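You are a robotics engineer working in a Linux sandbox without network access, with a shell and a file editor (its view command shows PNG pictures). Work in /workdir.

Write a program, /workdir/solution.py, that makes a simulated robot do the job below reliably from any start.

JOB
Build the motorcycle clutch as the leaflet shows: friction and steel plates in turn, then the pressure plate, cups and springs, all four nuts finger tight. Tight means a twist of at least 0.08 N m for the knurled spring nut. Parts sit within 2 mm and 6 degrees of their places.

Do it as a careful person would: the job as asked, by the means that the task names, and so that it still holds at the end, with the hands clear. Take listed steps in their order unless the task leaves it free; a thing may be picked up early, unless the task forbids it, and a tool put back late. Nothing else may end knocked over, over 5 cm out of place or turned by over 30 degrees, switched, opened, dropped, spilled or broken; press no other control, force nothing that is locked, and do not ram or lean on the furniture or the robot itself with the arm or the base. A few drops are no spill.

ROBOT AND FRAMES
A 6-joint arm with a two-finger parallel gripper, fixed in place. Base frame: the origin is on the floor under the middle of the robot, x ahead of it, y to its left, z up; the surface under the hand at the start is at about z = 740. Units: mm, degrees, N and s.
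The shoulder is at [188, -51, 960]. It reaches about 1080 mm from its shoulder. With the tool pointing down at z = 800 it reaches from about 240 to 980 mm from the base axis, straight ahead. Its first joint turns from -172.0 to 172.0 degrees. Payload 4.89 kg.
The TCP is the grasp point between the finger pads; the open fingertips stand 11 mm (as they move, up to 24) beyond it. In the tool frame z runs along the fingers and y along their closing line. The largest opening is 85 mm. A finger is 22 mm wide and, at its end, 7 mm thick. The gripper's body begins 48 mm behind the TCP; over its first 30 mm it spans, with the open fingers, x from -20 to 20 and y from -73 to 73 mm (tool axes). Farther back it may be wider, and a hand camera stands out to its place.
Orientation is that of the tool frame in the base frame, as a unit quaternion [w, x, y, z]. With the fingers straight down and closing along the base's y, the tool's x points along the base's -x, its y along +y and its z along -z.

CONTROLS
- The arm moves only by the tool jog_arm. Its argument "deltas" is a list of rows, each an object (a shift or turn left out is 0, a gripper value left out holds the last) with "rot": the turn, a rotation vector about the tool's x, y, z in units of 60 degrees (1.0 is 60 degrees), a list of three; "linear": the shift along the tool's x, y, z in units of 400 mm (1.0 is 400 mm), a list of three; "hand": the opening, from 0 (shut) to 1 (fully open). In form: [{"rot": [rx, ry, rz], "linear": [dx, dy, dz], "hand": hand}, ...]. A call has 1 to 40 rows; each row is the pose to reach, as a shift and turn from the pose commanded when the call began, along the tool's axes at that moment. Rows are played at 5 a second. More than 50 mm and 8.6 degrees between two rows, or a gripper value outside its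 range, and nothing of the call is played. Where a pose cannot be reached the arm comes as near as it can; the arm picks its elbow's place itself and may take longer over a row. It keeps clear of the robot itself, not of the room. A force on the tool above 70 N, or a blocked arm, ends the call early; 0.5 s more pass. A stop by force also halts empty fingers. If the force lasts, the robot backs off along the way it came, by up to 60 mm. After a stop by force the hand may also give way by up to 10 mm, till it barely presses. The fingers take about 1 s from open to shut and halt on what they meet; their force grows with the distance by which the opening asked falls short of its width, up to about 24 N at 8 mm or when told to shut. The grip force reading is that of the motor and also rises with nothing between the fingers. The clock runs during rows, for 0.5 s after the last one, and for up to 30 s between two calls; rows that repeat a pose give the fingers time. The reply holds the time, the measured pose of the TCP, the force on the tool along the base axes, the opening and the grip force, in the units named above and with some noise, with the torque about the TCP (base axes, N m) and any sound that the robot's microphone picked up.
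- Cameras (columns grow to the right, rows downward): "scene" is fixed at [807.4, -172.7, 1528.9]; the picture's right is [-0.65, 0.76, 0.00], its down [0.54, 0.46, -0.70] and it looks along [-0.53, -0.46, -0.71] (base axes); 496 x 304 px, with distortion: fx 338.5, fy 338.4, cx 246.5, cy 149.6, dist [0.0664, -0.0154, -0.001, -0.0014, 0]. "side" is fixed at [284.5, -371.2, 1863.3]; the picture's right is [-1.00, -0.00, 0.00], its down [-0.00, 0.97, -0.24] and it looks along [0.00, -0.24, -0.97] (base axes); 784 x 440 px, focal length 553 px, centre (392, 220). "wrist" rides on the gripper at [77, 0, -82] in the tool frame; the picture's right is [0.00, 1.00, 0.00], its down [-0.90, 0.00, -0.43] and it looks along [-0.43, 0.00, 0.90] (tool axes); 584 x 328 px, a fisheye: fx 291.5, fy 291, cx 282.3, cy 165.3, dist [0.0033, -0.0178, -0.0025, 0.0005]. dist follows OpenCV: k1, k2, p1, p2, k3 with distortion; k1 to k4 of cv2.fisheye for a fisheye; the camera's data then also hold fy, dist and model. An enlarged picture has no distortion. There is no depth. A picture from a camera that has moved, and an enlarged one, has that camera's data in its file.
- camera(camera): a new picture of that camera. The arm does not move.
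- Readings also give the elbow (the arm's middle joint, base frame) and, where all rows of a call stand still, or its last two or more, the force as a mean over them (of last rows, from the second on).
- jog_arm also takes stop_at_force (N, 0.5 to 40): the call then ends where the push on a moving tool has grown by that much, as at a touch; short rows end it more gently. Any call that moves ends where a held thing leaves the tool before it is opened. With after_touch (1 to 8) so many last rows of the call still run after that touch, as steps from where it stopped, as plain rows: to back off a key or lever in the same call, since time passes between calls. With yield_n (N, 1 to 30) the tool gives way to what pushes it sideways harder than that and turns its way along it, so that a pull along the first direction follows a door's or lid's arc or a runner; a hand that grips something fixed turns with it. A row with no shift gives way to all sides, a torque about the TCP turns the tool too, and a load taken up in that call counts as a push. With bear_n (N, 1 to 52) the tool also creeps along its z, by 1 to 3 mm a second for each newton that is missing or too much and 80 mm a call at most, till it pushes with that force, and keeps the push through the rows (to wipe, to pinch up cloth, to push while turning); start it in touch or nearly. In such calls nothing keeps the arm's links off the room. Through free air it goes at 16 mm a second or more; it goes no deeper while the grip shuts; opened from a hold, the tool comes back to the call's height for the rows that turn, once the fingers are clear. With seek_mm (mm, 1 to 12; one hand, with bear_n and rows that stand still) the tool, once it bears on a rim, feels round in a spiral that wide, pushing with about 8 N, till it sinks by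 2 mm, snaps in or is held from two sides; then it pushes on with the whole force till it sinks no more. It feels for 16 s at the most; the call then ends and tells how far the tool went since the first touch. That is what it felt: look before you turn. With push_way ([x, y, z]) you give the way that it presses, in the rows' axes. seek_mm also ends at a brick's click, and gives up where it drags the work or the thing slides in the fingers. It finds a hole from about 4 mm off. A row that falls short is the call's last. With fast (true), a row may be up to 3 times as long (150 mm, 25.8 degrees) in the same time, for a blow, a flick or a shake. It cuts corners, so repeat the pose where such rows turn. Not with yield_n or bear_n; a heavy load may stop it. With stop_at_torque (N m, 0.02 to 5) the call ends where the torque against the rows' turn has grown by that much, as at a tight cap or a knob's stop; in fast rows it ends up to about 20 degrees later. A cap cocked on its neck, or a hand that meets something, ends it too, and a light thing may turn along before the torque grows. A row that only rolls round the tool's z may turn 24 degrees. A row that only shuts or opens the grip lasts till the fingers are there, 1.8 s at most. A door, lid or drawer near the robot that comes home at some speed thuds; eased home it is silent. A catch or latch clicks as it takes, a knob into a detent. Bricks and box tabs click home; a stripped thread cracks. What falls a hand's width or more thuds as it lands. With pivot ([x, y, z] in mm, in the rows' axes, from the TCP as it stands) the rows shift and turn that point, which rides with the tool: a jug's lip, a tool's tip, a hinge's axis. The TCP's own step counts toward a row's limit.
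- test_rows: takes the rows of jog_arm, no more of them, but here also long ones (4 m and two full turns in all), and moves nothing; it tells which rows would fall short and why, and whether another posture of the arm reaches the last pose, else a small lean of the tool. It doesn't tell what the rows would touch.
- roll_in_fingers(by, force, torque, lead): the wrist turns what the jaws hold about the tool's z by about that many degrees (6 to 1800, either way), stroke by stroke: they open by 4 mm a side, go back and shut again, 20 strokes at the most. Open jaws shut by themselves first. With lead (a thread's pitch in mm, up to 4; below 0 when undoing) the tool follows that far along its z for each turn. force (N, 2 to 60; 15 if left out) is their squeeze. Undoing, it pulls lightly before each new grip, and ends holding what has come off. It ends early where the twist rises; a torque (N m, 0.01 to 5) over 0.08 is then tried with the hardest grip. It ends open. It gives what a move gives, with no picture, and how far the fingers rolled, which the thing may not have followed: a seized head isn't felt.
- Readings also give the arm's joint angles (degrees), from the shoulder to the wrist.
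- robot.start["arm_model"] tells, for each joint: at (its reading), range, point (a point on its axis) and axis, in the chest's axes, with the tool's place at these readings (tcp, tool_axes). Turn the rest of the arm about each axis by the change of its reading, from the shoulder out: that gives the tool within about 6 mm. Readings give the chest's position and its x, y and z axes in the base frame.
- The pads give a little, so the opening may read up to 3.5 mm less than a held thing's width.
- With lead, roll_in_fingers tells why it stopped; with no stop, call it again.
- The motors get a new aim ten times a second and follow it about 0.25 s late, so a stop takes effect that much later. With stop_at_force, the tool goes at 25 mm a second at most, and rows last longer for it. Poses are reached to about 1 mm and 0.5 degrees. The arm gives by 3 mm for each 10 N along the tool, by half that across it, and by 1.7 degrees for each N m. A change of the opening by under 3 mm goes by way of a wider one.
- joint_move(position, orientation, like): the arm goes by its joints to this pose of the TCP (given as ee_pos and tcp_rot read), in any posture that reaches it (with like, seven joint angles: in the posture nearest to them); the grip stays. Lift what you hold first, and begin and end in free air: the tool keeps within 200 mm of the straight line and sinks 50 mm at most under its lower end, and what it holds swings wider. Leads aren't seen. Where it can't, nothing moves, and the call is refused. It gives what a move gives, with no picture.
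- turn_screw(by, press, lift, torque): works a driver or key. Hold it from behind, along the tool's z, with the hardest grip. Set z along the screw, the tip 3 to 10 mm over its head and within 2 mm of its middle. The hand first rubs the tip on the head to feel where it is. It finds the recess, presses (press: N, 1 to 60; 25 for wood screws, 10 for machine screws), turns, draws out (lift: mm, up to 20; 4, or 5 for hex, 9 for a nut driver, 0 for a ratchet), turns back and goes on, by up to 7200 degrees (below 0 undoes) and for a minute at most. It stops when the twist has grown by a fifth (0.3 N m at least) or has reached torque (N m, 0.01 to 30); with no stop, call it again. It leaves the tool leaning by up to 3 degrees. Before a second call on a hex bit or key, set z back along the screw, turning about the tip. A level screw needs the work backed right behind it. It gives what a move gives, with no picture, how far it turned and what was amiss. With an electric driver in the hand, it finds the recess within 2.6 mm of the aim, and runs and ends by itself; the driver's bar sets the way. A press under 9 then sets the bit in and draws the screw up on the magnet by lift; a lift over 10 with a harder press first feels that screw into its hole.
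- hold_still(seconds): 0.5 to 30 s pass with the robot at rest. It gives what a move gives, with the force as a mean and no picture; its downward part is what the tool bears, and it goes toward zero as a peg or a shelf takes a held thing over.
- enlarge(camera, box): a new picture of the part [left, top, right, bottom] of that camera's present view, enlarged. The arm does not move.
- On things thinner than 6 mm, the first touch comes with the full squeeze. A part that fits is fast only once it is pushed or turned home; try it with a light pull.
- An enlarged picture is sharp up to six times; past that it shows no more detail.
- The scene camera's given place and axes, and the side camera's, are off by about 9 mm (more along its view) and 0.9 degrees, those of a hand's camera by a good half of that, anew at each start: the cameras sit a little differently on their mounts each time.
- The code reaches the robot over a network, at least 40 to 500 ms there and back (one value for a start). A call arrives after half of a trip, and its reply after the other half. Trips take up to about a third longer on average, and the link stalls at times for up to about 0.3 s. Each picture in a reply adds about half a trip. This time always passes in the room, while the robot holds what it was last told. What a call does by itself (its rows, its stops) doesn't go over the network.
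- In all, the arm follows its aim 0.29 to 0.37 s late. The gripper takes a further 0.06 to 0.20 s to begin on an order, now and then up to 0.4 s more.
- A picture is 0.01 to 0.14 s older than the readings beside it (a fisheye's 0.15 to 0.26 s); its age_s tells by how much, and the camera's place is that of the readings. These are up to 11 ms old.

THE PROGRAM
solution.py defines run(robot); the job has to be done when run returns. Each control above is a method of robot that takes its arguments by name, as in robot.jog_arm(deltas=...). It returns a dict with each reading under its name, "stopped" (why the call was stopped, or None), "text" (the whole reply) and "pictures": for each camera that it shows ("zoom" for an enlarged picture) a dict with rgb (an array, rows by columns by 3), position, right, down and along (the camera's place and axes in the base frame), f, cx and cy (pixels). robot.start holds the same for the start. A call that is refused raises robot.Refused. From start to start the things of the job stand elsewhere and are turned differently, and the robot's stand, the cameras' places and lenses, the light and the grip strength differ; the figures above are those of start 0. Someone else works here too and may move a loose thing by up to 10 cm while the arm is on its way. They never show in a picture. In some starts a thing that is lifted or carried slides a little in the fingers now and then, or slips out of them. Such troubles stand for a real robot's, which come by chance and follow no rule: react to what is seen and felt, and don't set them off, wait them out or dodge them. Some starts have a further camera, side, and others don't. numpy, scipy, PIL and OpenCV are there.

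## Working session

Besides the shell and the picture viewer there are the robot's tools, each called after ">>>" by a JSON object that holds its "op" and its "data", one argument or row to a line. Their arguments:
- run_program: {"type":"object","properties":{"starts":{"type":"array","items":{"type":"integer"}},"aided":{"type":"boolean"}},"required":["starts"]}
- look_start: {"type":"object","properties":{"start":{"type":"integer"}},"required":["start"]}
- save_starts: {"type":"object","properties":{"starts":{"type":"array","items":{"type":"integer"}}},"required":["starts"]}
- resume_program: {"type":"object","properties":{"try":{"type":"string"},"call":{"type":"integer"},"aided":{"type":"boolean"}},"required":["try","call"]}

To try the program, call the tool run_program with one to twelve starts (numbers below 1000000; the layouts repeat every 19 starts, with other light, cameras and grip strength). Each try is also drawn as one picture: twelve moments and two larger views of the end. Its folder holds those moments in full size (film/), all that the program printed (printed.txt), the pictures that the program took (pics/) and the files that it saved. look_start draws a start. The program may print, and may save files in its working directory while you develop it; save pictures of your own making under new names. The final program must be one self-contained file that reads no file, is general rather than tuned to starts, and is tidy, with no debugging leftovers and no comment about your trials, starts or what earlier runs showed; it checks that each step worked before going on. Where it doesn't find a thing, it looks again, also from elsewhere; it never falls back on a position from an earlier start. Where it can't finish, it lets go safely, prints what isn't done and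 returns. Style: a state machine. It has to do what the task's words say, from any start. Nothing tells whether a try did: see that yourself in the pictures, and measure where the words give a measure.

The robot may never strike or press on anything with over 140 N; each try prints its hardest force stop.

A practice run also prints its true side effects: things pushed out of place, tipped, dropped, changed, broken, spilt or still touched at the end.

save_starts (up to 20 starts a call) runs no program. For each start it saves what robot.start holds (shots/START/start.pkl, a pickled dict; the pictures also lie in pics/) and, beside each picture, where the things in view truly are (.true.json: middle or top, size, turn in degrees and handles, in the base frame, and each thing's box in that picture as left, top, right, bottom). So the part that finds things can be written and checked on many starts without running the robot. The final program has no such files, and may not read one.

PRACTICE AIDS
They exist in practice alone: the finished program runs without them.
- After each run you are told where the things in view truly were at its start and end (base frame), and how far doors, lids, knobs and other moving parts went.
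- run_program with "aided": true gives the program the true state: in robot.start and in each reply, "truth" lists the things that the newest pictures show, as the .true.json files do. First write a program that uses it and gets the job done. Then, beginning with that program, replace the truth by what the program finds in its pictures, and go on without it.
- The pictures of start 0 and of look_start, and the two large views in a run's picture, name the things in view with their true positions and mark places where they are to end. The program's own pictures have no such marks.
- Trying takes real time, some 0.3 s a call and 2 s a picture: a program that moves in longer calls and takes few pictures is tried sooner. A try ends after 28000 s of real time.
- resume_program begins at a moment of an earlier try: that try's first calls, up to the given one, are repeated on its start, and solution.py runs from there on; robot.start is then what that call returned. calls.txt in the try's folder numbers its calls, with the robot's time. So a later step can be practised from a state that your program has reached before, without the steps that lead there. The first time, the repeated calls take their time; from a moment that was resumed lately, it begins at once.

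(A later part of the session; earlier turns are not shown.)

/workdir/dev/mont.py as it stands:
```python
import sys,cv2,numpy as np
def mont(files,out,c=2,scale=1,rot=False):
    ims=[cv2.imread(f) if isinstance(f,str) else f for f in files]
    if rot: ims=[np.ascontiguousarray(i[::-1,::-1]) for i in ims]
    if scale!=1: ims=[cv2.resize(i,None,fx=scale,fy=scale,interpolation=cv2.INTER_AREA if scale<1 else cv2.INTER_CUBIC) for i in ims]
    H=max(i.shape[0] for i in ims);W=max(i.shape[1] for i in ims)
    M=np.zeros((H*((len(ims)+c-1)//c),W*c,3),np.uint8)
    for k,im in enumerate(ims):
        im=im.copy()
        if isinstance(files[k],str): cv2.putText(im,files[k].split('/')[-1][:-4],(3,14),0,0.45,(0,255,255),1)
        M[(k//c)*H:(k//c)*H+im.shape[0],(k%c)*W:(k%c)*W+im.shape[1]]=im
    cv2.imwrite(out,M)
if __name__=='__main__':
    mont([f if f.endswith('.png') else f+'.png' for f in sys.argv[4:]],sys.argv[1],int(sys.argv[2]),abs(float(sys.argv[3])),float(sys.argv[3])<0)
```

```bash
cd /workdir; cat dev/t26.py; for s in 29 33 36 35; do echo == $s; grep -E "calibrated|sits (pressure|cup|spring|nut)|check:" runs/025_start$s/log.txt | cut -c1-150; done
```

```text
from lib import *
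for run in sys.argv[1:]:
    D=views_of(run); print('==',run)
    for d in D:
        S=d['state']
        if d['tag']!='check' or len(S['seated'])<7 or len(S['seated'])>16: continue
        v=mkview(d); F=S['bench']['frame']; n=len(S['seated'])
        b,ab=fit_pose([v],BASKET,F,[1,1,1,.3,.3,.5])
        f,a=fit_pose([v],PRESSURE,F@pose(PACK_Z*UP),[1,1,.3,.3,.3,2]); o=inverse(F)@f
        line_='%2d lid %5.1f %5.1f y%4.1f |'%(n,o[0,3],o[1,3],yaw_of(o))
        for st in STUDS:
            c,a=fit_pose([v],CUP,F@pose(st+SEAT_Z[CUP]*UP),[1,1,.3,.5,.5,.1]); o=(inverse(F)@c)[:3,3]-st
            line_+=' %5.1f %5.1f a%.1f |'%(o[0],o[1],a) if a>0.45 and CUP.colour(v,c)>0.4 else '                  |'
        print(line_)
    T=D[-1]['truth']
== 29
   calibrated 12 0.3732281963143003 (304.6 -690.3 740.4 y-0.0 t0.0)
   sits pressure plate (-0.3 -1.7 -0.3 y0.3 t0.1) a0.97 c1.00
   sits cup (0.6 0.1 0.5 y-0.0 t0.2) a0.80 c0.97
   sits cup (-0.2 -1.1 1.9 y-0.0 t0.3) a0.27 c0.59
   sits cup (-0.2 -0.7 2.6 y0.0 t0.1) a0.25 c0.38
check: the cup does not sit in its place
   sits cup (-1.2 -1.0 -4.4 y0.0 t0.2) a0.29 c0.40
   sits cup (0.9 -1.6 -3.1 y0.0 t0.3) a0.25 c0.44
   sits cup (1.7 -1.5 -0.1 y0.0 t0.3) a0.36 c0.81
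   sits cup (0.2 0.2 0.3 y-0.0 t0.3) a0.78 c1.00
   sits cup (0.3 0.5 0.7 y-0.0 t0.1) a0.81 c0.97
   sits cup (0.3 -0.4 0.6 y-0.0 t0.1) a0.81 c0.97
   sits spring (0.3 0.1 2.4 y-0.0 t0.1) a0.64 c1.00
   sits spring (0.2 0.5 0.5 y-0.0 t0.1) a0.48 c1.00
   sits spring (0.4 0.6 0.4 y-0.0 t0.2) a0.64 c1.00
   sits spring (-0.1 0.4 0.6 y-0.0 t0.1) a0.60 c1.00
   sits nut (-0.1 -0.0 -0.3 y-0.0 t0.0) a0.90 c0.58
   sits nut (0.1 -0.1 -0.6 y-0.0 t0.0) a0.82 c0.00
   sits nut (0.0 0.1 0.1 y-0.0 t0.1) a0.87 c0.67
   sits nut (0.1 0.2 -1.0 y-0.0 t0.1) a0.81 c0.72
== 33
   calibrated 12 0.34350461123057147 (304.8 -640.4 740.0 y-0.0 t0.0)
   sits pressure plate (-0.3 1.0 0.3 y-0.1 t0.2) a0.93 c1.00
   sits cup (-0.4 -0.5 0.6 y-0.0 t0.1) a0.80 c0.97
   sits cup (-0.4 0.4 0.7 y-0.0 t0.4) a0.76 c0.91
   sits cup (-0.8 0.7 0.4 y-0.0 t0.3) a0.80 c1.00
   sits cup (0.1 0.2 0.4 y-0.0 t0.2) a0.83 c1.00
   sits spring (0.0 0.5 3.9 y-0.0 t0.2) a0.52 c1.00
   sits spring (0.6 -0.1 -0.1 y0.0 t0.2) a0.54 c1.00
   sits spring (0.0 -0.3 1.1 y-0.0 t0.1) a0.46 c1.00
   sits spring (-0.1 -0.3 -0.3 y-0.0 t0.1) a0.80 c1.00
   sits nut (-0.0 -0.1 -0.4 y-0.0 t0.0) a0.91 c0.46
   sits nut (0.0 -0.0 -0.4 y-0.0 t0.0) a0.88 c0.67
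   sits nut (-0.0 -0.0 0.3 y0.0 t0.0) a0.92 c0.67
   sits nut (-0.1 -0.2 -0.3 y-0.0 t0.1) a0.91 c0.72
== 36
   calibrated 12 0.3482323289832648 (155.2 -740.3 740.2 y-0.0 t0.0)
   sits pressure plate (-0.3 -0.3 0.3 y0.4 t0.1) a0.97 c1.00
   sits cup (0.3 -0.2 0.8 y-0.0 t0.1) a0.69 c0.79
   sits cup (0.3 -0.1 0.9 y-0.0 t0.2) a0.77 c0.97
   sits cup (-0.3 -0.6 0.7 y-0.0 t0.0) a0.78 c1.00
   sits cup (-0.6 -0.5 0.7 y-0.0 t0.2) a0.71 c0.80
   sits spring (-0.3 0.1 1.2 y-0.0 t0.1) a0.54 c0.88
   sits spring (0.2 -0.5 -0.4 y0.0 t0.1) a0.70 c1.00
   sits spring (-1.9 -0.3 0.6 y-0.0 t0.5) a0.66 c1.00
   sits spring (0.6 -0.1 0.9 y-0.0 t0.2) a0.56 c1.00
   sits nut (-0.0 -0.1 -0.5 y-0.0 t0.0) a0.86 c0.46
   sits nut (0.0 0.2 -0.9 y-0.0 t0.1) a0.88 c0.88
   sits nut (0.2 0.2 -0.1 y-0.0 t0.0) a0.83 c0.71
   sits nut (-0.0 0.2 -0.5 y-0.0 t0.0) a0.87 c0.92
== 35
   calibrated 12 0.3287555279223612 (640.2 354.8 739.9 y90.0 t0.0)
   sits pressure plate (-0.1 0.0 0.1 y-0.1 t0.1) a0.97 c1.00
   sits cup (0.3 -0.2 0.6 y-0.0 t0.1) a0.78 c1.00
   sits cup (0.1 0.3 0.6 y-0.0 t0.2) a0.80 c0.94
   sits cup (-0.2 0.3 0.5 y-0.0 t0.1) a0.82 c1.00
   sits cup (-0.2 -0.0 0.7 y-0.0 t0.0) a0.81 c1.00
   sits spring (0.5 0.3 2.0 y-0.0 t0.2) a0.58 c1.00
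   sits spring (-0.3 0.2 1.7 y-0.0 t0.1) a0.68 c1.00
   sits spring (-0.7 -0.6 0.4 y-0.0 t0.3) a0.78 c1.00
   sits spring (0.1 -0.3 0.3 y0.0 t0.1) a0.58 c1.00
   sits nut (-0.1 0.3 -0.8 y-0.0 t0.1) a0.85 c0.46
   sits nut (0.1 0.0 -0.4 y-0.0 t0.0) a0.86 c0.20
   sits nut (-0.1 -0.0 -0.8 y-0.0 t0.0) a0.91 c0.72
   sits nut (-0.1 0.0 -0.6 y-0.0 t0.0) a0.87 c0.71
```

View /workdir/runs/025_start36/film.png

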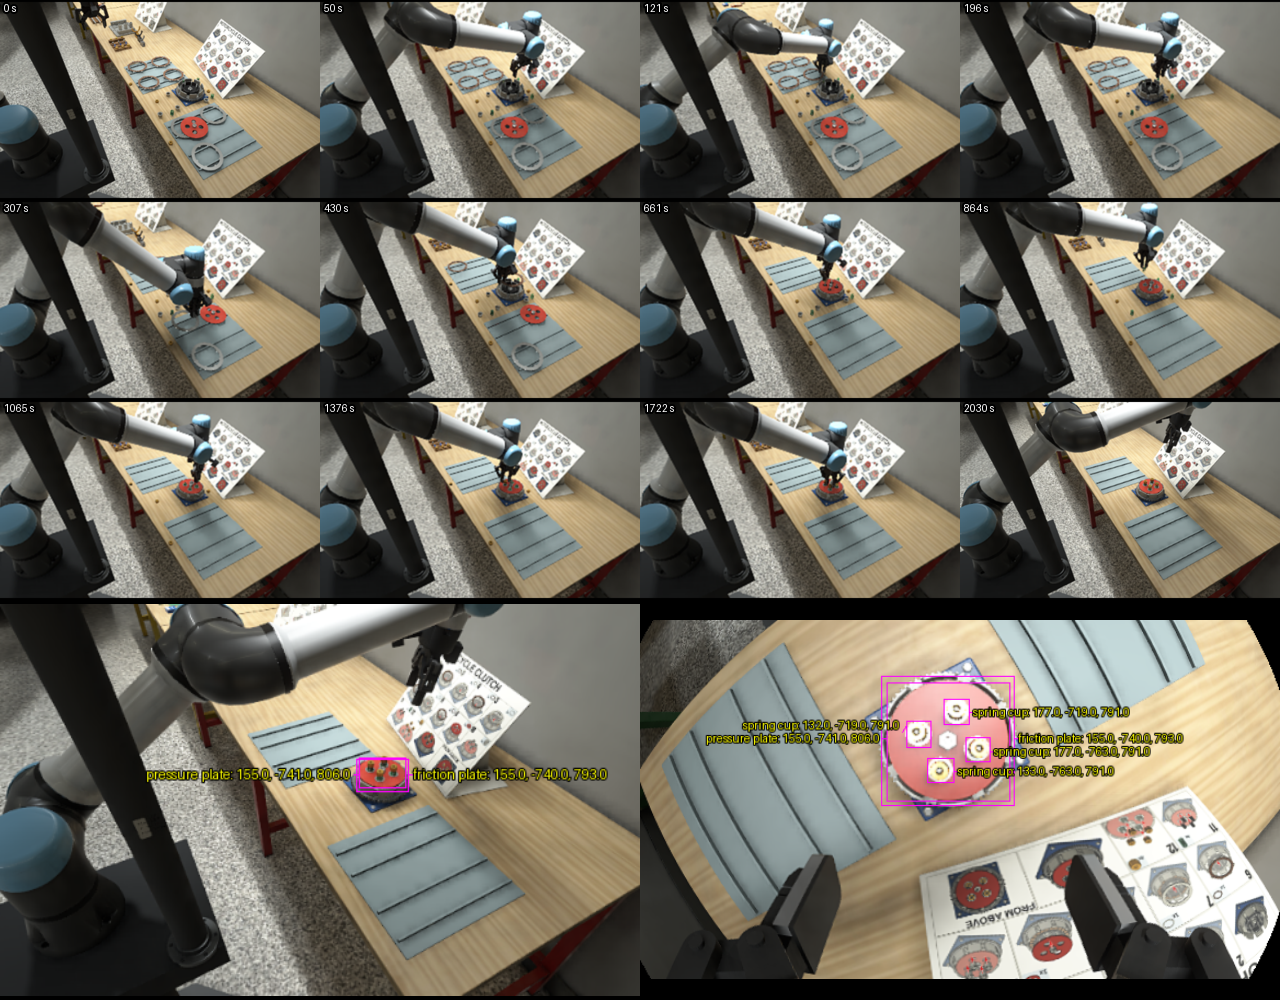

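```bash
cd /workdir; cat src/50_parts.py src/65_places.py; ls runs/025_start36 runs/025_start36/film
```

```text
# ---------------------------------------------------------------- the parts (origin under their middle)

def ring_points(inner, outer, z, spacing=2.5):
    radii = np.linspace(inner, outer, 1 + int(np.ceil((outer - inner) / spacing)))
    return np.vstack([arc(r, z, count=max(1, int(2 * np.pi * r / spacing)))[:, :3] for r in radii])


def tube_points(radius, low, high, spacing=2.5):
    heights = np.linspace(low, high, 1 + int(np.ceil((high - low) / spacing)))
    return np.vstack([ring_points(radius, radius, z, spacing) for z in heights])


def copies(points, count, start=0.0):
    return np.vstack([points @ rot_z(start + 360 * k / count).T for k in range(count)])


class Kind:
    """What is known of one sort of part: its shape, its colour and where the fingers hold it."""
    flips, ends_alike, lean_sink = False, False, 2.5
    sigma, seat_sigma, seat_slack = [1.5, 1.5, 2, 2, 2, 1.5], [1, 1, 4, 3, 3, 2], 1.6

    def colour(self, view, frame):
        """The share of the part's visible skin that has its colour."""
        points = apply(frame, self.patches(apply(inverse(frame), view.origin)))
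        points = points[view.sees(points)] if len(points) else points
        if len(points) < 4:
            return 0.0
        return float(np.mean(self.has_colour(*view.hues(points))))

    @staticmethod
    def has_colour(redness, yellowness, light):
        return (abs(redness) < 0.06) & (abs(yellowness) < 0.11)


class Plate(Kind):
    period, sinks = 45.0, (5.5, 4.0, 2.5, 1.0)

    def edges(self, eye):
        return self.outline

    def patches(self, eye):
        return arc(57.0, self.height, count=24)[:, :3]

    def contacts(self):
        """Per grip, the point between the pads, with y along their closing line."""
        middle = pose([0.0, self.grip_radius, self.height / 2])
        return [pose(rotation=rot_z(45 * k)) @ middle @ pose(rotation=rot_z(side))
                for k in range(8) for side in (0, 180)]


class FrictionPlate(Plate):
    name, radius, height, width, grip_radius = 'friction plate', 70.1, 4.0, 19.7, 60.0

    def __init__(self):
        pad = [arc(63.45, 4.1, 2, 13, 3), arc(51.45, 4.0, 2, 13, 2)]
        pad += [line((53, side, 4.0), (62, side, 4.0), 2) for side in (-0.9, 0.9)]
        tab = [line((70.2, -5.5, 3.7), (70.2, 5.5, 3.7), 4)]
        tab += [line((65.0, side, 3.7), (69.6, side, 3.7), 3) for side in (-6.5, 6.5)]
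        self.outline = np.vstack([around(pad, 24), around(tab, 8)])
        ends = np.array(list(itertools.product((66.0, 70.0), (-6.5, -2, 2, 6.5), [4.0])))
        self.shell = np.vstack([ring_points(50, 63.3, 4.0, 3.0), copies(ends, 8)])

    @staticmethod
    def has_colour(redness, yellowness, light):
        return (redness > 0.14) & (redness < 0.7) & (yellowness > 0.3 * redness) & (yellowness < 1.3 * redness)


class SteelPlate(Plate):
    name, radius, height, width, grip_radius = 'steel plate', 63.0, 2.3, 16.4, 54.6

    def __init__(self):
        z = self.height
        sector = [arc(63.0, z, 0, 45, 11), arc(50.15, z, 7, 38, 7), line((46.4, -4, z), (46.4, 4, z), 5)]
        sector += [line((46.8, side, z), (49.4, side, z), 3) for side in (-4.5, 4.5)]
        self.outline = around(sector, 8)
        ends = np.array(list(itertools.product([46.3], (-4.5, 0, 4.5), [2.3])))
        self.shell = np.vstack([ring_points(50, 63, 2.3, 3.0), copies(ends, 8)])


class Knob:
    """The hexagon on the pressure plate."""
    outline = around([line((8.6, -4, 16.0), (8.6, 4, 16.0), 5)], 6)

    def edges(self, eye):
        foot = around([line((9.3, -4.5, 4.6), (9.3, 4.5, 4.6), 4)], 6)
        outward = np.cross(foot[:, 3:], UP)
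        return np.vstack([self.outline, foot[((eye - foot[:, :3]) * outward).sum(1) > 0]])


class PressurePlate(Kind):
    name, radius, height, width = 'pressure plate', 63.0, 22.0, 18.7
    period, sinks, lean_sink, disc, knob_top = 90.0, (4.5,), 0.3, 4.6, 16.1

    def __init__(self):
        hole = arc(11.0, self.disc, count=24) + [STUD_CIRCLE, 0, 0, 0, 0, 0]
        self.outline = np.vstack([arc(62.85, self.disc, count=96), around([hole], 4, 45)])
        self.shell = np.vstack([ring_points(12, 63, self.disc, 3.5), tube_points(10.5, 8, self.knob_top),
                                ring_points(0, 8, self.knob_top), ring_points(0, 4, self.height)])

    def edges(self, eye):
        return unhidden(self.outline, eye, lambda p: (np.hypot(p[..., 0], p[..., 1]) < 11) & (p[..., 2] < 17), 40)

    def patches(self, eye):
        return arc(50.0, self.disc, count=24)[:, :3]

    @staticmethod
    def has_colour(redness, yellowness, light):
        return (redness > 0.25) & (yellowness < 0.3 * redness)

    def contacts(self):
        return [pose([0, 0, self.disc + 6.0], rot_z(30 + 60 * k)) for k in range(6)]


class Round(Kind):
    """A part with an axis of revolution: `tubes` (inner, outer, low, high) make up its body."""
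    period = 15.0
    stances = ((0, [0]), (45, range(0, 360, 90)), (90, range(0, 180, 45)))
    sigma, seat_sigma, seat_slack = [1, 1, 0.6, 0.5, 0.5, 0.1], [0.7, 0.7, 3, 0.5, 0.5, 0.1], 4.0

    def __init__(self):
        self.circles = np.vstack([arc(r, z, count=int(8 + 2.6 * r)) for r, z in self.rims])
        self.shell = np.vstack([part for inner, outer, low, high in self.tubes for part in
                                (tube_points(outer, low, high, 2.0), ring_points(0, outer, high),
                                 ring_points(0, outer, low))])
        self.hulls = [np.vstack([arc(radius, z, count=20)[:, :3] for z in (low, high)]) for radius, low, high in self.bulk]

    def stands_out(self, redness, yellowness, light):
        """From 0 to 1, how surely a colour is this part's and not the bench's or the pressure plate's."""
        return 1.0 * self.has_colour(redness, yellowness, light)

    def solid(self, points):
        r, z = np.hypot(points[..., 0], points[..., 1]), points[..., 2]
        return np.any([(r > inner + 0.3) & (r < outer - 0.3) & (z > low + 0.2) & (z < high - 0.2)
                       for inner, outer, low, high in self.tubes], 0)

    def edges(self, eye):
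        edges = [self.circles]
        off_axis = np.hypot(eye[0], eye[1])
        for radius, low, high in self.flanks:
            count = int((high - low) * off_axis / np.linalg.norm(eye) / 2)
            for side in (-1, 1) if count and off_axis > radius else ():
                foot = radius * heading(bearing(eye) + side * np.degrees(np.arccos(radius / off_axis)))
                edges.append(line(foot + low * UP, foot + high * UP, count))
        return unhidden(np.vstack(edges), eye, self.solid, 36)

    def patches(self, eye):
        points = np.vstack([arc(r, z, count=16) for r, z in self.skin])
        return unhidden(points, eye, self.solid, 36)[:, :3]

    def holds(self, tilt):
        """Where on its axis the fingers take it at this tilt, and its width there."""
        return [(height, self.width) for height in ((self.grip_height,) if tilt < 45 else self.side_heights)]


class Cup(Round):
    name, radius, height, width, grip_height, sinks = 'cup', 13.0, 20.1, 26.0, 19.2, (4.0,)
    rest_costs = ((0, 0), (28, 50), (34, 2000), (56, 2000), (62, 340), (82, 300), (114, 360), (120, 2000), (150, 2000),
                  (156, 640), (180, 600))
    tubes = ((8.2, 10.1, 0.0, 18.9), (9.0, 13.0, 18.4, 20.1), (3.8, 10.1, 0.0, 1.7))
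    bulk = ((10.1, 0.0, 18.9), (13.0, 18.4, 20.1))
    rims = ((12.95, 20.1), (9.3, 20.1), (3.8, 1.7), (10.0, 0.5), (8.0, 1.7))
    flanks = ((10.1, 1.5, 17.5),)
    skin = ((11.2, 20.1), (6.0, 1.7), (7.0, 0.0), (10.1, 6.0), (10.1, 13.0))
    stances = ((0, [0]), (45, range(0, 360, 90)), (85, range(0, 360, 45)), (135, range(0, 360, 90)), (180, [0]))

    def holds(self, tilt):
        return [(self.grip_height, self.width) if tilt < 120 else (4.0, 20.2)]

    def stands_out(self, redness, yellowness, light):
        return soft(redness, 0.28, 0.17) * soft(yellowness, 0.16, 0.11) * (redness > -0.045) * (yellowness > -0.15)


class Spring(Round):
    name, radius, height, width, grip_height, sinks = 'spring', 7.8, 30.0, 15.6, 25.5, (4.5, 3.0)
    flips, ends_alike, seat_slack, side_heights = True, True, 7.0, (7.0, 15.0, 23.0)
    rest_costs = ((0, 0), (5, 20), (12, 100), (16, 2000), (55, 2000), (60, 360), (90, 300))
    tubes, bulk = ((5.3, 7.8, 1.0, 29.0),), ((7.8, 0.2, 29.8),)
    rims = ((7.7, 28.5), (5.4, 28.5), (7.6, 1.5), (5.4, 1.5))
    flanks = ((7.5, 2.0, 28.0),)
    skin = ((6.6, 29.0), (6.6, 1.0), (7.7, 22.0), (7.7, 15.0), (7.7, 8.0))

    def halo(self, eye):
        """Points just outside the outline. No coil shows there, which tells an end from the coils next to it."""
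        side = bearing(eye)
        near, far = (0.0, self.height) if eye[2] > self.height / 2 else (self.height, 0.0)
        return np.vstack([arc(8.2, near, side - 70, side + 70, 12), arc(8.2, far, side + 110, side + 250, 12)])[:, :3]

    @staticmethod
    def has_colour(redness, yellowness, light):
        return (redness < -0.08) & (yellowness > 0.14)


class SpringTop(Spring):
    """What shows of a spring that stands in its cup."""
    rims, flanks, skin = Spring.rims[:2], ((7.5, 19.0, 28.0),), ((6.6, 29.0),)


class Nut(Round):
    """Its two ends look nearly alike, but the thread takes with only one of them down."""
    name, radius, height, width, grip_height, sinks, lean_sink = 'nut', 9.2, 12.2, 18.4, 8.8, (5.5,), 0.5
    rest_costs = ((0, 0), (35, 70), (42, 2000), (70, 2000), (75, 340), (90, 300), (105, 420), (110, 2000),
                  (138, 2000), (145, 670), (180, 600))
    ends_alike, seat_sigma, seat_slack = True, [0.3, 0.3, 3, 0.3, 0.3, 0.1], 2.6
    tubes = ((3.3, 9.2, 1.0, 11.2), (3.6, 8.5, 0.0, 12.2))
    bulk = ((9.2, 1.0, 11.2), (8.5, 0.0, 12.2))
    rims = ((8.5, 12.2), (3.7, 12.2), (8.9, 0.6), (3.7, 0.0))
    flanks = ((9.15, 1.5, 10.7),)
    skin = ((6.0, 12.2), (6.0, 0.0), (9.2, 6.0))

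    def holds(self, tilt):
        return [(np.interp(tilt, (0, 180), (self.grip_height, self.height - self.grip_height)), self.width)]

    @staticmethod
    def has_colour(redness, yellowness, light):
        return (redness > -0.06) & (yellowness > np.where(light > 225, 0.04, 0.36))

    def stands_out(self, redness, yellowness, light):
        return (redness > -0.06) * soft(yellowness, 0.31, 0.39)


FRICTION, STEEL, PRESSURE = FrictionPlate(), SteelPlate(), PressurePlate()
CUP, SPRING, NUT = Cup(), Spring(), Nut()
BASKET, KNOB, SPRING_TOP = Basket(), Knob(), SpringTop()


# ---------------------------------------------------------------- where parts go

STEPS = [FRICTION, STEEL] * 3 + [FRICTION, PRESSURE] + [CUP] * 4 + [SPRING] * 4 + [NUT] * 4
STUDS = copies(np.array([[STUD_CIRCLE, 0.0, 0.0]]), 4, 45)
PACK_Z = FLOOR_Z + sum(kind.height for kind in STEPS[:7])
LID_Z = PACK_Z + PRESSURE.disc
SEAT_Z = {PRESSURE: PACK_Z, CUP: LID_Z - 18.4, SPRING: LID_Z - 16.7, NUT: STUD_Z - 1.0}
LEDGE_Z = {FRICTION: WALL_Z, STEEL: WALL_Z, PRESSURE: LID_Z - 1.0, CUP: LID_Z, SPRING: LID_Z + 1.7, NUT: 0.0}
ENTRY_Z = {PRESSURE: WALL_Z + 3, CUP: STUD_Z + 2, SPRING: STUD_Z + 2, NUT: STUD_Z + 3}
HOVER_Z = {PRESSURE: PACK_Z + 1.5, CUP: LID_Z + 1.0, SPRING: LID_Z + 2.0}
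NUT_TRAVEL = 5.3


def turns_of(kind, places):
    """The places, each in all the turns that look alike, as options that cost nothing."""
    return [(0.0, place @ pose(rotation=rot_z(angle))) for place in places for angle in np.arange(0, 360, kind.period)]


def seats_for(bench, kind):
    """The places in the clutch that are open to the next part of this kind."""
    if isinstance(kind, Plate):
        return [bench.frame @ pose([0, 0, FLOOR_Z + sum(part.kind.height for part in bench.seated)])]
    if kind is PRESSURE:
        return [bench.frame @ pose(SEAT_Z[kind] * UP)]
    seats = [bench.frame @ pose(stud + SEAT_Z[kind] * UP) for stud in STUDS]
    if kind is CUP:
        holes = apply(bench.seated[STEPS.index(PRESSURE)].frame, STUDS)
        seats = [shifted(seat, (min(holes, key=lambda hole: span(hole, seat[:3, 3])) - seat[:3, 3]) * [0.6, 0.6, 0])
                 for seat in seats]
    if kind is SPRING:
        cups = [part.middle for part in bench.seated if part.kind is CUP]
        seats = [shifted(seat, (min(cups, key=lambda cup: span(cup, seat[:3, 3])) - seat[:3, 3]) * [0.8, 0.8, 0])
                 for seat in seats]
    return [seat for seat in seats
            if not any(part.kind is kind and span(part.middle, seat[:3, 3]) < 10 for part in bench.seated)]


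def elbow_room(bench, part, spot):
    """How far from the other loose parts this one would be at that spot."""
    return min([span(spot, other.middle) - other.kind.radius for other in bench.loose if other is not part],
               default=np.inf) - part.kind.radius


def resting_options(bench, part, held, width):
    """(cost, pose) for putting a part down on a free piece of the bench, to take it again with a better grip."""
    if not isinstance(part.kind, Round):
        return turns_of(part.kind, [place for place in bench.vacated if elbow_room(bench, part, place[:3, 3]) > 12])
    spots = sorted((bench.at(x, y) for x in range(-60, 61, 20) for y in range(125, 226, 20)),
                   key=lambda spot: -min(40, elbow_room(bench, part, spot)) + 0.05 * span(spot, bench.at(0, 160)))[:6]
    spots += [spot for spot in (bench.at(x, y, MAT_Z) for x in (-275, 275) for y in (20, 100, 180))
              if np.linalg.norm(bench.rails - spot, axis=1).min(initial=np.inf) > 35]
    gaps = [elbow_room(bench, part, spot) for spot in spots]
    ways = sorted(zip(*ways_to_rest(part.kind, held, width)), key=lambda way: way[0])
    return [(cost + 3 * max(0, 25 - gap), pose(spot, rot_z(yaw)) @ frame) for cost, frame in ways[:4] if cost < 1000
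            for spot, gap in zip(spots, gaps) if gap > 8 for yaw in range(0, 360, 20)]


def leads_on(bench, kind, place, tool):
    """Whether a part put down there can be taken with a grip that brings it nearer to going in."""
    if isinstance(kind, Round):
        place = grounded(kind, nearest_stance(kind, place), lowest(kind, place))
    tilt = tilt_of(place)
    if tilt < 3:
        return plan_grip(bench, Part(kind, place), tool, lambda grip: grip.square, 69) is not None
    return plan_grip(bench, Part(kind, place), tool, dearest=290 if tilt < 135 else 590) is not None


def plan_release(bench, options, held, width, tool, ledge):
    """Yields places, each with the tool's pose for letting go there of a part that sits at `held`, best first.

    The fingertips stay above the ledge, and the part slides the rest of the way.
    """
    if not options:
        return
    costs, places = map(np.array, zip(*options))
    frames = places @ inverse(held)
    boxes = hand_boxes(width + 2 * RELEASE_SLACK, width)
    drops = np.maximum(0, ledge + 1.2 - placed(frames, box_corners(boxes))[..., 2].min(1))
    frames[:, 2, 3] += drops
    reach = np.minimum(reach_margin(frames), reach_margin(pose(60 * UP) @ frames))
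    costs += travel_cost(arm_coordinates(frames), arm_coordinates(tool)) + 0.5 * np.maximum(0, 30 - reach) + 3 * drops
    queue = sorted((costs[k], False, k) for k in np.nonzero((reach >= 0) & (frames[:, 2, 2] < -0.55))[0])
    while queue:
        cost, checked, k = heapq.heappop(queue)
        if checked:
            yield places[k], frames[k]
            continue
        points = bench.obstacles(places[k][:3, 3], 130)
        gap = hand_gap(bench, frames[k], boxes, points[points[:, 2] > ledge + 0.5])
        if gap > 1.0:
            heapq.heappush(queue, (cost + 2 * max(0, 5 - gap) ** 2, True, k))


def first_that_leads_on(bench, kind, plans):
    """The first of these plans after which the work can go on; failing that, the very first."""
    tried = []
    for place, tool in itertools.islice(plans, 200):
        if len(tried) < 12 and not any(span(place[:3, 3], other[:3, 3]) < 25 and place[:3, 2] @ other[:3, 2] > 0.8
                                       for other, _ in tried):
            if leads_on(bench, kind, place, tool):
                return place, tool
            tried.append((place, tool))
    return tried[0] if tried else None
runs/025_start36:
calls.txt
film
film.png
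lens.ok
log.txt
pics
printed.txt
solution.py
states.pkl
trace.txt
views.pkl

runs/025_start36/film:
00_0s.png
01_50s.png
02_121s.png
03_196s.png
04_307s.png
05_430s.png
06_661s.png
07_864s.png
08_1065s.png
09_1376s.png
10_1722s.png
11_2030s.png
```

```bash
cd /workdir; tail -5 runs/025_start36/printed.txt | cut -c1-300; cat dev/lib.py; grep -n "WALL_IN\|STUD_CIRCLE\|HUB_IN\|SPLINE_R" src/40_basket.py | head -5; sed -n 1,140p src/63_grips.py
```

```text
c785 the clutch is built
c785 END t2029 seated 20 cpu 161 wall 1364
import glob,sys,json,pickle
sys.path.insert(0,'/workdir/dev')
for f in sorted(glob.glob('/workdir/src/[0-9]*.py')): exec(compile(open(f).read(),f,'exec'))
from mont import mont
np.set_printoptions(precision=2,suppress=True,linewidth=220)
def truth(i):
    T={}
    for c in ['scene','wrist','side']:
        for v in json.load(open(f'/workdir/shots/{i}/pics/000_{c}.true.json')).values():
            if isinstance(v,list):
                for x in v: T[(x['name'],tuple(x['centre']))]=x
    return list(T.values())
def true_basket(i):
    f=[x for x in truth(i) if x['name']=='friction plate'][0]; return np.array(f['centre'])+rot_z(f['yaw']+180)@[-190,-163,-15]
def load(p): return pickle.load(open(p,'rb'))
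def qpose(p,q): return pose(p,Rotation.from_quat([q[1],q[2],q[3],q[0]]).as_matrix())
def draw(view,edges,img=None,col=(0,255,255),k=1):
    if img is None: img=cv2.resize(np.ascontiguousarray(view.picture['rgb'][:,:,::-1]),None,fx=k,fy=k,interpolation=cv2.INTER_CUBIC)
    for p in view.project(edges[:,:3]):
        if np.all(np.isfinite(p)) and abs(p).max()<5000: cv2.circle(img,tuple(int(round(x*16)) for x in (p+0.5)*k-0.5),12,col,-1,cv2.LINE_AA,4)
    return img
def tile(imgs,out,cols,scale=1.0):
    h=max(i.shape[0] for i in imgs); w=max(i.shape[1] for i in imgs); rows=(len(imgs)+cols-1)//cols
    M=np.zeros((rows*h,cols*w,3),np.uint8)
    for n,i in enumerate(imgs): M[n//cols*h:n//cols*h+i.shape[0],n%cols*w:n%cols*w+i.shape[1]]=i if i.ndim==3 else i[...,None]
    cv2.imwrite(out,cv2.resize(M,None,fx=scale,fy=scale,interpolation=cv2.INTER_AREA))
def label(img,t,y=14):
    cv2.putText(img,str(t),(3,y),cv2.FONT_HERSHEY_SIMPLEX,0.5,(0,0,0),3); cv2.putText(img,str(t),(3,y),cv2.FONT_HERSHEY_SIMPLEX,0.5,(0,255,255),1); return img
def desc(f): return '(%.1f %.1f %.1f y%.1f t%.1f)'%(*f[:3,3],yaw_of(f),tilt_of(f))
def views_of(run,most=400):
    out=[]
    with open(glob.glob(f'/workdir/runs/{run}*/views.pkl')[0] if not run.startswith('/') else run+'/views.pkl','rb') as f:
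        while len(out)<most:
            try: out.append(pickle.load(f))
            except EOFError: break
    return out
def mkview(d,error=None,tint=None):
    p=dict(d['picture']); p['rgb']=cv2.imdecode(p['rgb'],1)
    return View(p,d['error'] if error is None else error,d['tool'],d['opening'],d.get('tint',1.0) if tint is None else tint)
def bgr(v): return np.ascontiguousarray(v.picture['rgb'][:,:,::-1])
def states_of(run):
    out=[]
    with open(glob.glob(f'/workdir/runs/{run}*/states.pkl')[0],'rb') as f:
        while True:
            try: out.append(pickle.load(f))
            except EOFError: return out
def trace_of(run):
    import re
    T={}
    for l in open(glob.glob(f'/workdir/runs/{run}*/trace.txt')[0]):
        m=re.search(r'ee_pos=(\[.*?\])',l)
        if m: T[int(l.split()[0])]=np.array(eval(m.group(1)))
    return T
KK={k.name:k for k in (FRICTION,STEEL,PRESSURE,CUP,SPRING,NUT)}
6:WALL_IN, WALL_OUT, SLOT_HALF = 65.35, 70.4, 7.35
7:HUB_IN, GROOVE_R, SPLINE_R, GROOVE_HALF = 42.65, 45.45, 49.2, 5.5
8:BASE_HALF, BASE_Z, GEAR_R, GEAR_Z, STUD_CIRCLE = 75.0, 7.0, 80.0, 27.0, 31.0
16:    top = WALL_Z - 0.5 - 2 * np.maximum(0, np.maximum(WALL_IN + 2 - r, SLOT_HALF + 2.5 - aside))
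17:    wall = (r > WALL_IN + skin) & (aside > SLOT_HALF + skin) & (z < top)


# ---------------------------------------------------------------- grips

LEANS = (0, 10, -10, 20, -20, 28, -28, 35, -35, 40, -40, 45, -45, 50, -50, 55, -55)
LEANING = np.array([pose(rotation=tool_down(0, lean)) for lean in LEANS])
RELEASE_SLACK = 4.0


def pinch(lean, sink, width, aside=0.0):
    """The tool's pose in a contact frame, with the fingers' lowest corner `sink` below the contact."""
    rotation, sign, angle = tool_down(0, lean), 1 if lean >= 0 else -1, np.radians(abs(lean))
    low = -sink * np.tan(angle)
    high = min(sink / max(np.tan(angle), 1e-6), 2 * FINGER_HALF / np.cos(angle) + low)
    corner = [sign * (low + high) / 2 + aside, 0, -sink]
    return pose(corner - rotation @ [-sign * FINGER_HALF, 0, tip_length(width)], rotation)


class Grip:
    """A way to hold a part: the tool's pose in the part's frame and the opening to come with.

    Only a square grip serves for putting the part in. A low one is taken with the fingertips on the bench.
    """

    def __init__(self, tool, width, square, low=False):
        self.tool, self.width, self.opening = tool, width, width
        self.square, self.low = square, low


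@functools.lru_cache
def hand_depths(width):
    """Per lean, how far the opened hand reaches below the TCP."""
    return -placed(LEANING, box_corners(hand_boxes(width + 2 * RELEASE_SLACK, width)))[..., 2].min(1)


def ways_to_rest(kind, held, width):
    """Per lean of the tool: the cost of putting a small part down so, and its pose over the origin.

    The more grips it then still takes to put it in, the dearer.
    """
    frames = LEANING @ held
    bottoms = placed(frames, np.vstack(kind.hulls))[..., 2].min(1)
    drops = np.maximum(0, hand_depths(width) + bottoms + 1.2)
    tilts = np.degrees(np.arccos(np.clip(abs(frames[:, 2, 2]) if kind.flips else frames[:, 2, 2], -1, 1)))
    costs = np.interp(tilts, *zip(*kind.rest_costs)) + np.square(LEANS) / 60 + 4 * drops ** 2
    frames[:, :2, 3] = -frames[:, :2, 2] * kind.height / 2
    frames[:, 2, 3] += drops - bottoms
    return costs, frames


def holds_on(part):
    """(cost, level contact frame, width) for a small part in any stance: across its axis or end to end."""
    kind, axis, tilt = part.kind, part.frame[:3, 2], tilt_of(part.frame)
    for yaw in (bearing(axis) if tilt > 3 else 0) + np.arange(0, 360, kind.period):
        askew = np.degrees(np.arcsin(min(1, abs(heading(yaw + 90) @ axis))))
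        if askew < 16:
            for height, width in kind.holds(tilt):
                yield 4 * askew * (tilt > 3), pose(apply(part.frame, height * UP), rot_z(yaw)), width
        elif askew > 76:
            yield 40, pose(part.middle, rot_z(yaw)), kind.height


def grips_on(part):
    """All grips on the part, each with a cost."""
    kind, small, upright = part.kind, isinstance(part.kind, Round), tilt_of(part.frame) < 3
    holds = ([(cost, inverse(part.frame) @ contact, width) for cost, contact, width in holds_on(part)] if small
             else [(0, contact, kind.width) for contact in kind.contacts()])
    asides = (0, 4, -4, 7, -7) if small else (0,)
    for lean, (rank, sink), aside in itertools.product(LEANS, enumerate(kind.sinks), asides):
        square, low = not lean and not aside and (upright or not small), not small and sink < 3 and sink < kind.height / 2
        if lean and (aside or low) or square and small and rank:
            continue
        cost = 12 * rank + 150 * low + (0 if square else 70 + abs(lean) / 3 + lean ** 2 / 60 + 3 * abs(aside))
        sink += kind.lean_sink * min(1, abs(lean) / 28)
        pinches = {width: pinch(lean, sink, width, aside) for width in {hold[2] for hold in holds}}
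        for extra, contact, width in holds:
            grip = Grip(contact @ pinches[width], width, square, low)
            if small and not upright:
                extra += ways_to_rest(kind, inverse(grip.tool), width)[0].min()
            yield cost + extra, grip


def hand_gap(bench, frame, boxes, points):
    """The hand's least gap to the points, at this pose and on its way down to it."""
    return min(bench.gap(shifted(frame, rise * UP), boxes, points) for rise in (0, 12, 30))


def plan_grip(bench, part, tool, serves=lambda grip: True, dearest=1500.0):
    """The cheapest grip that the arm reaches, that touches nothing else and that `serves`.

    After failures on this part, chance has a say, so that other grips get their turn.
    """
    costs, grips = zip(*grips_on(part))
    frames = np.array([part.frame @ grip.tool for grip in grips])
    reach = np.minimum(reach_margin(frames), reach_margin(pose(45 * UP) @ frames))
    costs = np.where((reach < -1) | (frames[:, 2, 2] > -0.55) | (np.array(costs) > dearest), np.inf, costs)
    costs += 2 * np.maximum(0, 6 - reach) + 0.5 * travel_cost(arm_coordinates(frames), arm_coordinates(tool))
    costs += np.random.default_rng(part.failures).uniform(0, 30 * max(0, part.failures - 1), len(costs))
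    floor = bench.z + (MAT_Z if part.underside() > bench.z + 2 else 0)
    points = bench.obstacles(part.middle, 130 + part.kind.radius, part)
    best = (np.inf, None)
    for k in np.argsort(costs):
        grip, frame = grips[k], frames[k]
        if costs[k] >= best[0]:
            break
        for slack in (2.5, 4.0, 6.0):
            boxes = hand_boxes(grip.width + 2 * slack, grip.width)
            if apply(frame, box_corners(boxes))[:, 2].min() < floor + (-2.0 if grip.low else 0.3):
                break
            gap = hand_gap(bench, shifted(frame, 1.5 * grip.low * UP), boxes, points)
            cost = costs[k] + 1.5 * (6 - slack) ** 2 + 2 * max(0, 5 - gap) ** 2
            if gap < 0.8:
                break
            if cost < best[0] and (best[1] is grip or serves(grip)):
                grip.opening = grip.width + 2 * slack
                best = (cost, grip)
    return best[1]


def plan_drag(bench, part):
    """Where the shut fingers can press on a hemmed-in part, and the way along which they draw it into the open."""
    shell, boxes, shares = part.shell, hand_boxes(0, 0), np.linspace(0, 1, 5)
    crest = shell[shell[:, 2] > shell[:, 2].max() - 1.5]
    points = bench.obstacles(part.middle, 150 + part.kind.radius, part)
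    walls = cKDTree(points[points[:, 2] > shell[:, 2].min() + 2.5])

    def freedom(way):
        paths = (shell + share * way for share in shares)
        return sum(min(25, walls.query(path)[0].min(), bench.leaflet_gap(path).min()) for path in paths)

    length = 17 + part.kind.radius / 3
    ways = sorted((length * heading(yaw) for yaw in range(0, 360, 15)), key=freedom, reverse=True)
    for way, back, yaw in itertools.product(ways[part.failures % 2:8:2], (8, 4, 0), range(0, 360, 15)):
        front = crest[np.argmax(crest @ way)] + tip_length(0) * UP
        frames = [pose(front + (share - back / length) * way, tool_down(yaw)) for share in shares]
        if reach_margin(frames).min() > 3 and all(hand_gap(bench, frame, boxes, points) > 1.5 for frame in frames):
            return frames[0], way
    raise Trouble(f'the {part.kind.name} cannot be got at')
```

```bash
cd /workdir; sed -n 1,293p src/30_vision.py
```

```text
# ---------------------------------------------------------------- pictures

def camera_frame(picture):
    axes = np.stack([picture['right'], picture['down'], picture['along']], 1).astype(float)
    u, _, v = np.linalg.svd(axes)
    return pose(np.asarray(picture['position'], float), u @ v)


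def lens_project(picture, points):
    """Pixels of points given in the camera's own frame."""
    x, y, z = points[..., 0], points[..., 1], points[..., 2]
    k = picture.get('dist')
    if picture.get('model') == 'fisheye':
        radius = np.maximum(np.hypot(x, y), 1e-9)
        angle = np.arctan2(radius, z)
        scale = angle * np.polyval([k[3], k[2], k[1], k[0], 1.0], angle ** 2) / radius
    else:
        scale = 1 / np.maximum(z, 1e-3)
        if k is not None:
            square = np.minimum((x * x + y * y) * scale ** 2, 1.5)
            scale = scale * (1 + k[0] * square + k[1] * square ** 2)
    return np.stack([picture['cx'] + picture['f'] * x * scale,
                     picture['cy'] + picture.get('fy', picture['f']) * y * scale], -1)


def sample(image, pixels, border=cv2.BORDER_REPLICATE):
    pixels = np.asarray(pixels, np.float32)
    grid = pixels if pixels.ndim == 3 else pixels[None]
    values = cv2.remap(image, grid[..., 0], grid[..., 1], cv2.INTER_LINEAR, borderMode=border)
    return values if pixels.ndim == 3 else values[0]


class View:
    """A picture with its camera's pose; for the hand camera also with the tool's pose."""

    def __init__(self, picture, mount_error=None, tool=None, opening=0.0, tint=1.0):
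        self.picture = picture
        self.given = camera_frame(picture)
        self.camera = self.given if mount_error is None else self.given @ mount_error
        self.tool = tool
        self.opening = opening
        balanced = np.minimum(np.asarray(picture['rgb']) * np.max(tint) / tint, 255)
        self.rgb = cv2.GaussianBlur(balanced.astype(np.float32), (0, 0), 0.7)
        self.free = self._outside_hand()
        self._fields = {}

    def _outside_hand(self):
        free = np.zeros(self.rgb.shape[:2], np.uint8)
        free[2:-2, 2:-2] = 1
        if self.tool is not None:
            for (half, inner, outer, near, far), side in itertools.product(
                    finger_boxes(self.opening), (-1, 1)):
                corners = itertools.product((-half, half + 1), (side * (inner - 0.5), side * (outer + 1)),
                                            (near, far + 0.5))
                pixels = np.clip(self.project(apply(self.tool, list(corners))), -2e4, 2e4)
                cv2.fillConvexPoly(free, cv2.convexHull(pixels.astype(np.int32)), 0)
        return free

    @property
    def origin(self):
        return self.camera[:3, 3]

    def from_tool(self):
        """The same view with the tool frame in place of the base frame."""
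        view = copy.copy(self)
        view.camera, view.tool = inverse(self.tool) @ self.camera, np.eye(4)
        return view

    def edge_field(self, blur):
        """Per pixel, the way an edge runs there (as a doubled angle), scaled by its clarity."""
        level = int(round(2 * np.log2(max(blur, 0.5))))
        if not self._fields:
            light = cv2.GaussianBlur(np.log(self.rgb + 20), (0, 0), 0.8)
            gx, gy = cv2.Sobel(light, -1, 1, 0) / 8, cv2.Sobel(light, -1, 0, 1) / 8
            size = (gx * gx + gy * gy).mean(2) + 0.02 ** 2
            self._fields[None] = (np.dstack([(gx * gx - gy * gy).mean(2), (2 * gx * gy).mean(2)])
                                  * (self.free / size)[..., None])
        if level not in self._fields:
            self._fields[level] = cv2.GaussianBlur(self._fields[None], (0, 0), 2 ** (level / 2))
        return self._fields[level]

    def project(self, points):
        return lens_project(self.picture, (np.asarray(points, float) - self.origin) @ self.camera[:3, :3])

    def pixels_per_mm(self, point):
        return self.picture['f'] / max((point - self.origin) @ self.camera[:3, 2], 1.0)

    def sees(self, points):
        return sample(self.free, self.project(points), cv2.BORDER_CONSTANT) > 0

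    def hues(self, points):
        return hues(sample(self.rgb, self.project(points)))


class Chart:
    """A view redrawn as seen from straight above a plane."""

    def __init__(self, view, frame, half, step):
        self.frame, self.step = frame, step
        self.count = int(half / step)
        ticks = np.arange(-self.count, self.count + 1) * step
        self.x, self.y = np.meshgrid(ticks, ticks)
        pixels = view.project(apply(frame, np.stack([self.x, self.y, 0 * self.x], -1)))
        shrink = step * view.pixels_per_mm(frame[:3, 3])
        source = cv2.GaussianBlur(view.rgb, (0, 0), 0.4 * shrink) if shrink > 1.5 else view.rgb
        self.rgb = sample(source, pixels)
        self.seen = sample(view.free, pixels, cv2.BORDER_CONSTANT) > 0

    def grid(self, half):
        ticks = np.arange(-int(half / self.step), int(half / self.step) + 1) * self.step
        return np.meshgrid(ticks, ticks)


def correlate(image, kernel):
    return cv2.filter2D(image.astype(np.float32), -1, kernel.astype(np.float32),
                        borderType=cv2.BORDER_CONSTANT)


def peaks(score, floor, spacing):
    """(score, row, column) of the local maxima, best first."""
    size = 2 * int(spacing) + 1
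    rows, columns = np.nonzero((score >= cv2.dilate(score, np.ones((size, size)))) & (score > floor))
    return sorted(zip(score[rows, columns].tolist(), rows, columns), reverse=True)


def shares(rgb):
    """Each channel's share of the brightness."""
    return np.moveaxis((rgb + 4) / (rgb.sum(-1, keepdims=True) + 12), -1, 0)


def hues(rgb):
    """How much redder than green and how much greener than blue, and how light."""
    red, green, blue = np.moveaxis(rgb + 4, -1, 0)
    return np.log(red / green), np.log(green / blue), green


def soft(value, low, high):
    return np.clip((value - low) / (high - low), 0, 1)


# ---------------------------------------------------------------- edge models and their fitting

def arc(radius, z, start=0.0, end=360.0, count=48):
    """Edge samples, each a point and its tangent."""
    angle = np.radians(start + (end - start) * (np.arange(count) + 0.5) / count)
    c, s, way = np.cos(angle), np.sin(angle), np.sign(end - start)
    return np.stack([radius * c, radius * s, 0 * c + z, -s * way, c * way, 0 * c], 1)


def line(start, end, count):
    start, way = np.array(start, float), np.subtract(end, start)
    points = start + np.outer((np.arange(count) + 0.5) / count, way)
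    return np.hstack([points, np.tile(way / np.linalg.norm(way), (count, 1))])


def moved(frame, edges):
    return np.hstack([apply(frame, edges[:, :3]), edges[:, 3:] @ frame[:3, :3].T])


def around(edges, count, start=0.0):
    edges = np.vstack(edges)
    return np.vstack([moved(pose(rotation=rot_z(start + 360 * k / count)), edges) for k in range(count)])


def edge_pixels(view, edges):
    """Where the edge samples lie in the picture, and their normals there."""
    pixels = view.project(edges[:, :3])
    way = view.project(edges[:, :3] + 0.1 * edges[:, 3:]) - pixels
    way /= np.maximum(np.linalg.norm(way, axis=1, keepdims=True), 1e-9)
    return pixels, np.stack([-way[:, 1], way[:, 0]], 1)


def find_edges(view, edges, reach):
    """Seeks each edge along its normal: the pixels found, the normals, and which were found."""
    pixels, normals = edge_pixels(view, edges)
    steps = np.arange(-np.ceil(reach) - 1.5, np.ceil(reach) + 1.51, 0.5)
    across = pixels[:, None] + normals[:, None] * steps[None, :, None]
    along = (normals[:, ::-1] * [1, -1])[:, None]
    profile = sum(sample(view.rgb, across + along * offset) for offset in (-1.5, 0, 1.5)) / 3
    change, steps = profile[:, 2:] - profile[:, :-2], steps[1:-1]
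    strength = np.linalg.norm(change, axis=2)
    middle = strength[:, 1:-1]
    crest = (middle >= strength[:, :-2]) & (middle >= strength[:, 2:])
    best = np.argmax(crest * np.sqrt(middle) * np.exp(-0.5 * (steps[1:-1] / reach) ** 2), 1) + 1
    rows = np.arange(len(best))
    before, top, after = (strength[rows, best + k] for k in (-1, 0, 1))
    offset = steps[best] + 0.25 * (before - after) / np.minimum(before - 2 * top + after, -1e-6)
    found = crest[rows, best - 1] & (top > 3.0 + 0.01 * profile.mean((1, 2)))
    return pixels + normals * np.where(found, offset, 0)[:, None], normals, found


def doubled(normals):
    return np.stack([normals[:, 0] ** 2 - normals[:, 1] ** 2, 2 * normals[:, 0] * normals[:, 1]], 1)


def facing_edges(view, model, frame):
    return model.edges(apply(inverse(frame), view.origin))


def stepped_pixels(view, points, frame, steps):
    """Where points that ride on `frame` show after each of these small steps."""
    pixels = view.project(points)
    ways = [unit + 0 * points for unit in np.eye(3)]
    ways += [np.cross(np.radians(unit), points - frame[:3, 3]) for unit in np.eye(3)]
    return pixels + np.tensordot(steps, np.stack([view.project(points + way) - pixels for way in ways]), 1)


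def edge_support(view, model, frame, steps, scatter):
    """How well the picture bears out the model, for each small step from `frame`; they scatter by so many mm."""
    blur = np.clip(0.25 * scatter * view.pixels_per_mm(frame[:3, 3]), 0.7, 4.0)
    edges = moved(frame, facing_edges(view, model, frame))
    edges = edges[::1 + len(edges) // 300]
    values = sample(view.edge_field(blur), stepped_pixels(view, edges[:, :3], frame, steps), cv2.BORDER_CONSTANT)
    support = values.reshape(len(steps), -1) @ doubled(edge_pixels(view, edges)[1]).ravel() / len(edges)
    if hasattr(model, 'halo'):
        halo = apply(frame, model.halo(apply(inverse(frame), view.origin)))
        support -= model.has_colour(*hues(sample(view.rgb, stepped_pixels(view, halo, frame, steps)))).mean(1)
    return support


def sweep(view, model, frame, offsets, blur=1.0):
    """The same for shifts of any length."""
    edges = moved(frame, facing_edges(view, model, frame))
    edges = edges[::1 + len(edges) // 120]
    values = sample(view.edge_field(blur), view.project(edges[None, :, :3] + offsets[:, None]),
                    cv2.BORDER_CONSTANT)
    return values.reshape(len(offsets), -1) @ doubled(edge_pixels(view, edges)[1]).ravel() / len(edges)


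def narrow(support, start, sigma, rounds, draws):
    """Seeks the best supported pose within about `sigma` (mm, degrees) of `start` by narrowing random draws."""
    random = np.random.default_rng(0)
    sigma = np.asarray(sigma, float)
    mean, spread = np.zeros(6), np.diag(sigma ** 2)
    for k in range(rounds):
        steps = random.multivariate_normal(np.zeros(6), spread, draws * (4 if k == 0 else 1))
        score = support(nudged(start, mean), steps, np.sqrt(spread[0, 0] + spread[1, 1]))
        score -= 0.002 * (((mean + steps) / sigma) ** 2).sum(1)
        best = steps[np.argsort(-score)[:min(24, draws // 4)]]
        weight = np.linspace(1, 0.1, len(best)) ** 2
        mean = mean + np.average(best, 0, weight)
        spread = 0.9 * np.cov(best.T, aweights=weight) + 0.1 * spread
    return nudged(start, mean)


def search_pose(view, model, start, sigma):
    return narrow(lambda *trial: edge_support(view, model, *trial), start, sigma, 8, 400)


class EdgeMatch:
    """A model's visible edges, each paired with the nearest edge of a picture."""

    def __init__(self, view, model, frame, reach):
        edges = facing_edges(view, model, frame)
        seen = view.sees(apply(frame, edges[:, :3]))
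        self.view, self.edges, self.in_view = view, edges[seen], seen.mean()
        self.scale = view.pixels_per_mm(frame[:3, 3])
        self.window = max(1.5, reach * max(self.scale, 2.0))
        if len(self.edges) < 12:
            self.edges = edges
        self.target, self.normals, found = find_edges(view, moved(frame, self.edges), self.window)
        self.found = found & (seen.sum() >= 12)

    def misfit(self, frame):
        return ((self.view.project(apply(frame, self.edges[:, :3])) - self.target) * self.normals).sum(1)

    def agreement(self, frame):
        return float(np.mean(self.found & (abs(self.misfit(frame)) < max(0.9, 0.3 * self.scale))))


def fit_pose(views, model, start, sigma):
    """Fits a model's pose to the views, `sigma` (mm, degrees) holding it to `start`.

    Returns the pose and the share of the visible edges that agree with it in the last view.
    """
    frame = search_pose(views[-1], model, start, sigma)
    step = step_between(start, frame)
    prior = 1 / np.square(sigma)
    for reach in (0.9, 0.6, 0.5):
        matches = [EdgeMatch(view, model, frame, reach) for view in views]
        for _ in range(3):
            curve, pull = np.diag(prior), prior * step
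            trials = [nudged(start, step + 0.01 * unit) for unit in np.eye(6)]
            for match in matches:
                error = match.misfit(frame)
                slope = np.stack([match.misfit(trial) - error for trial in trials]) / 0.01
                weight = match.found / (1 + (error / (0.6 * match.window)) ** 2) ** 2 / max(match.scale, 2.0)
                curve, pull = curve + (slope * weight) @ slope.T, pull + (slope * weight) @ error
            step = step - np.linalg.solve(curve, pull)
            frame = nudged(start, step)
    return frame, matches[-1].agreement(frame)
```

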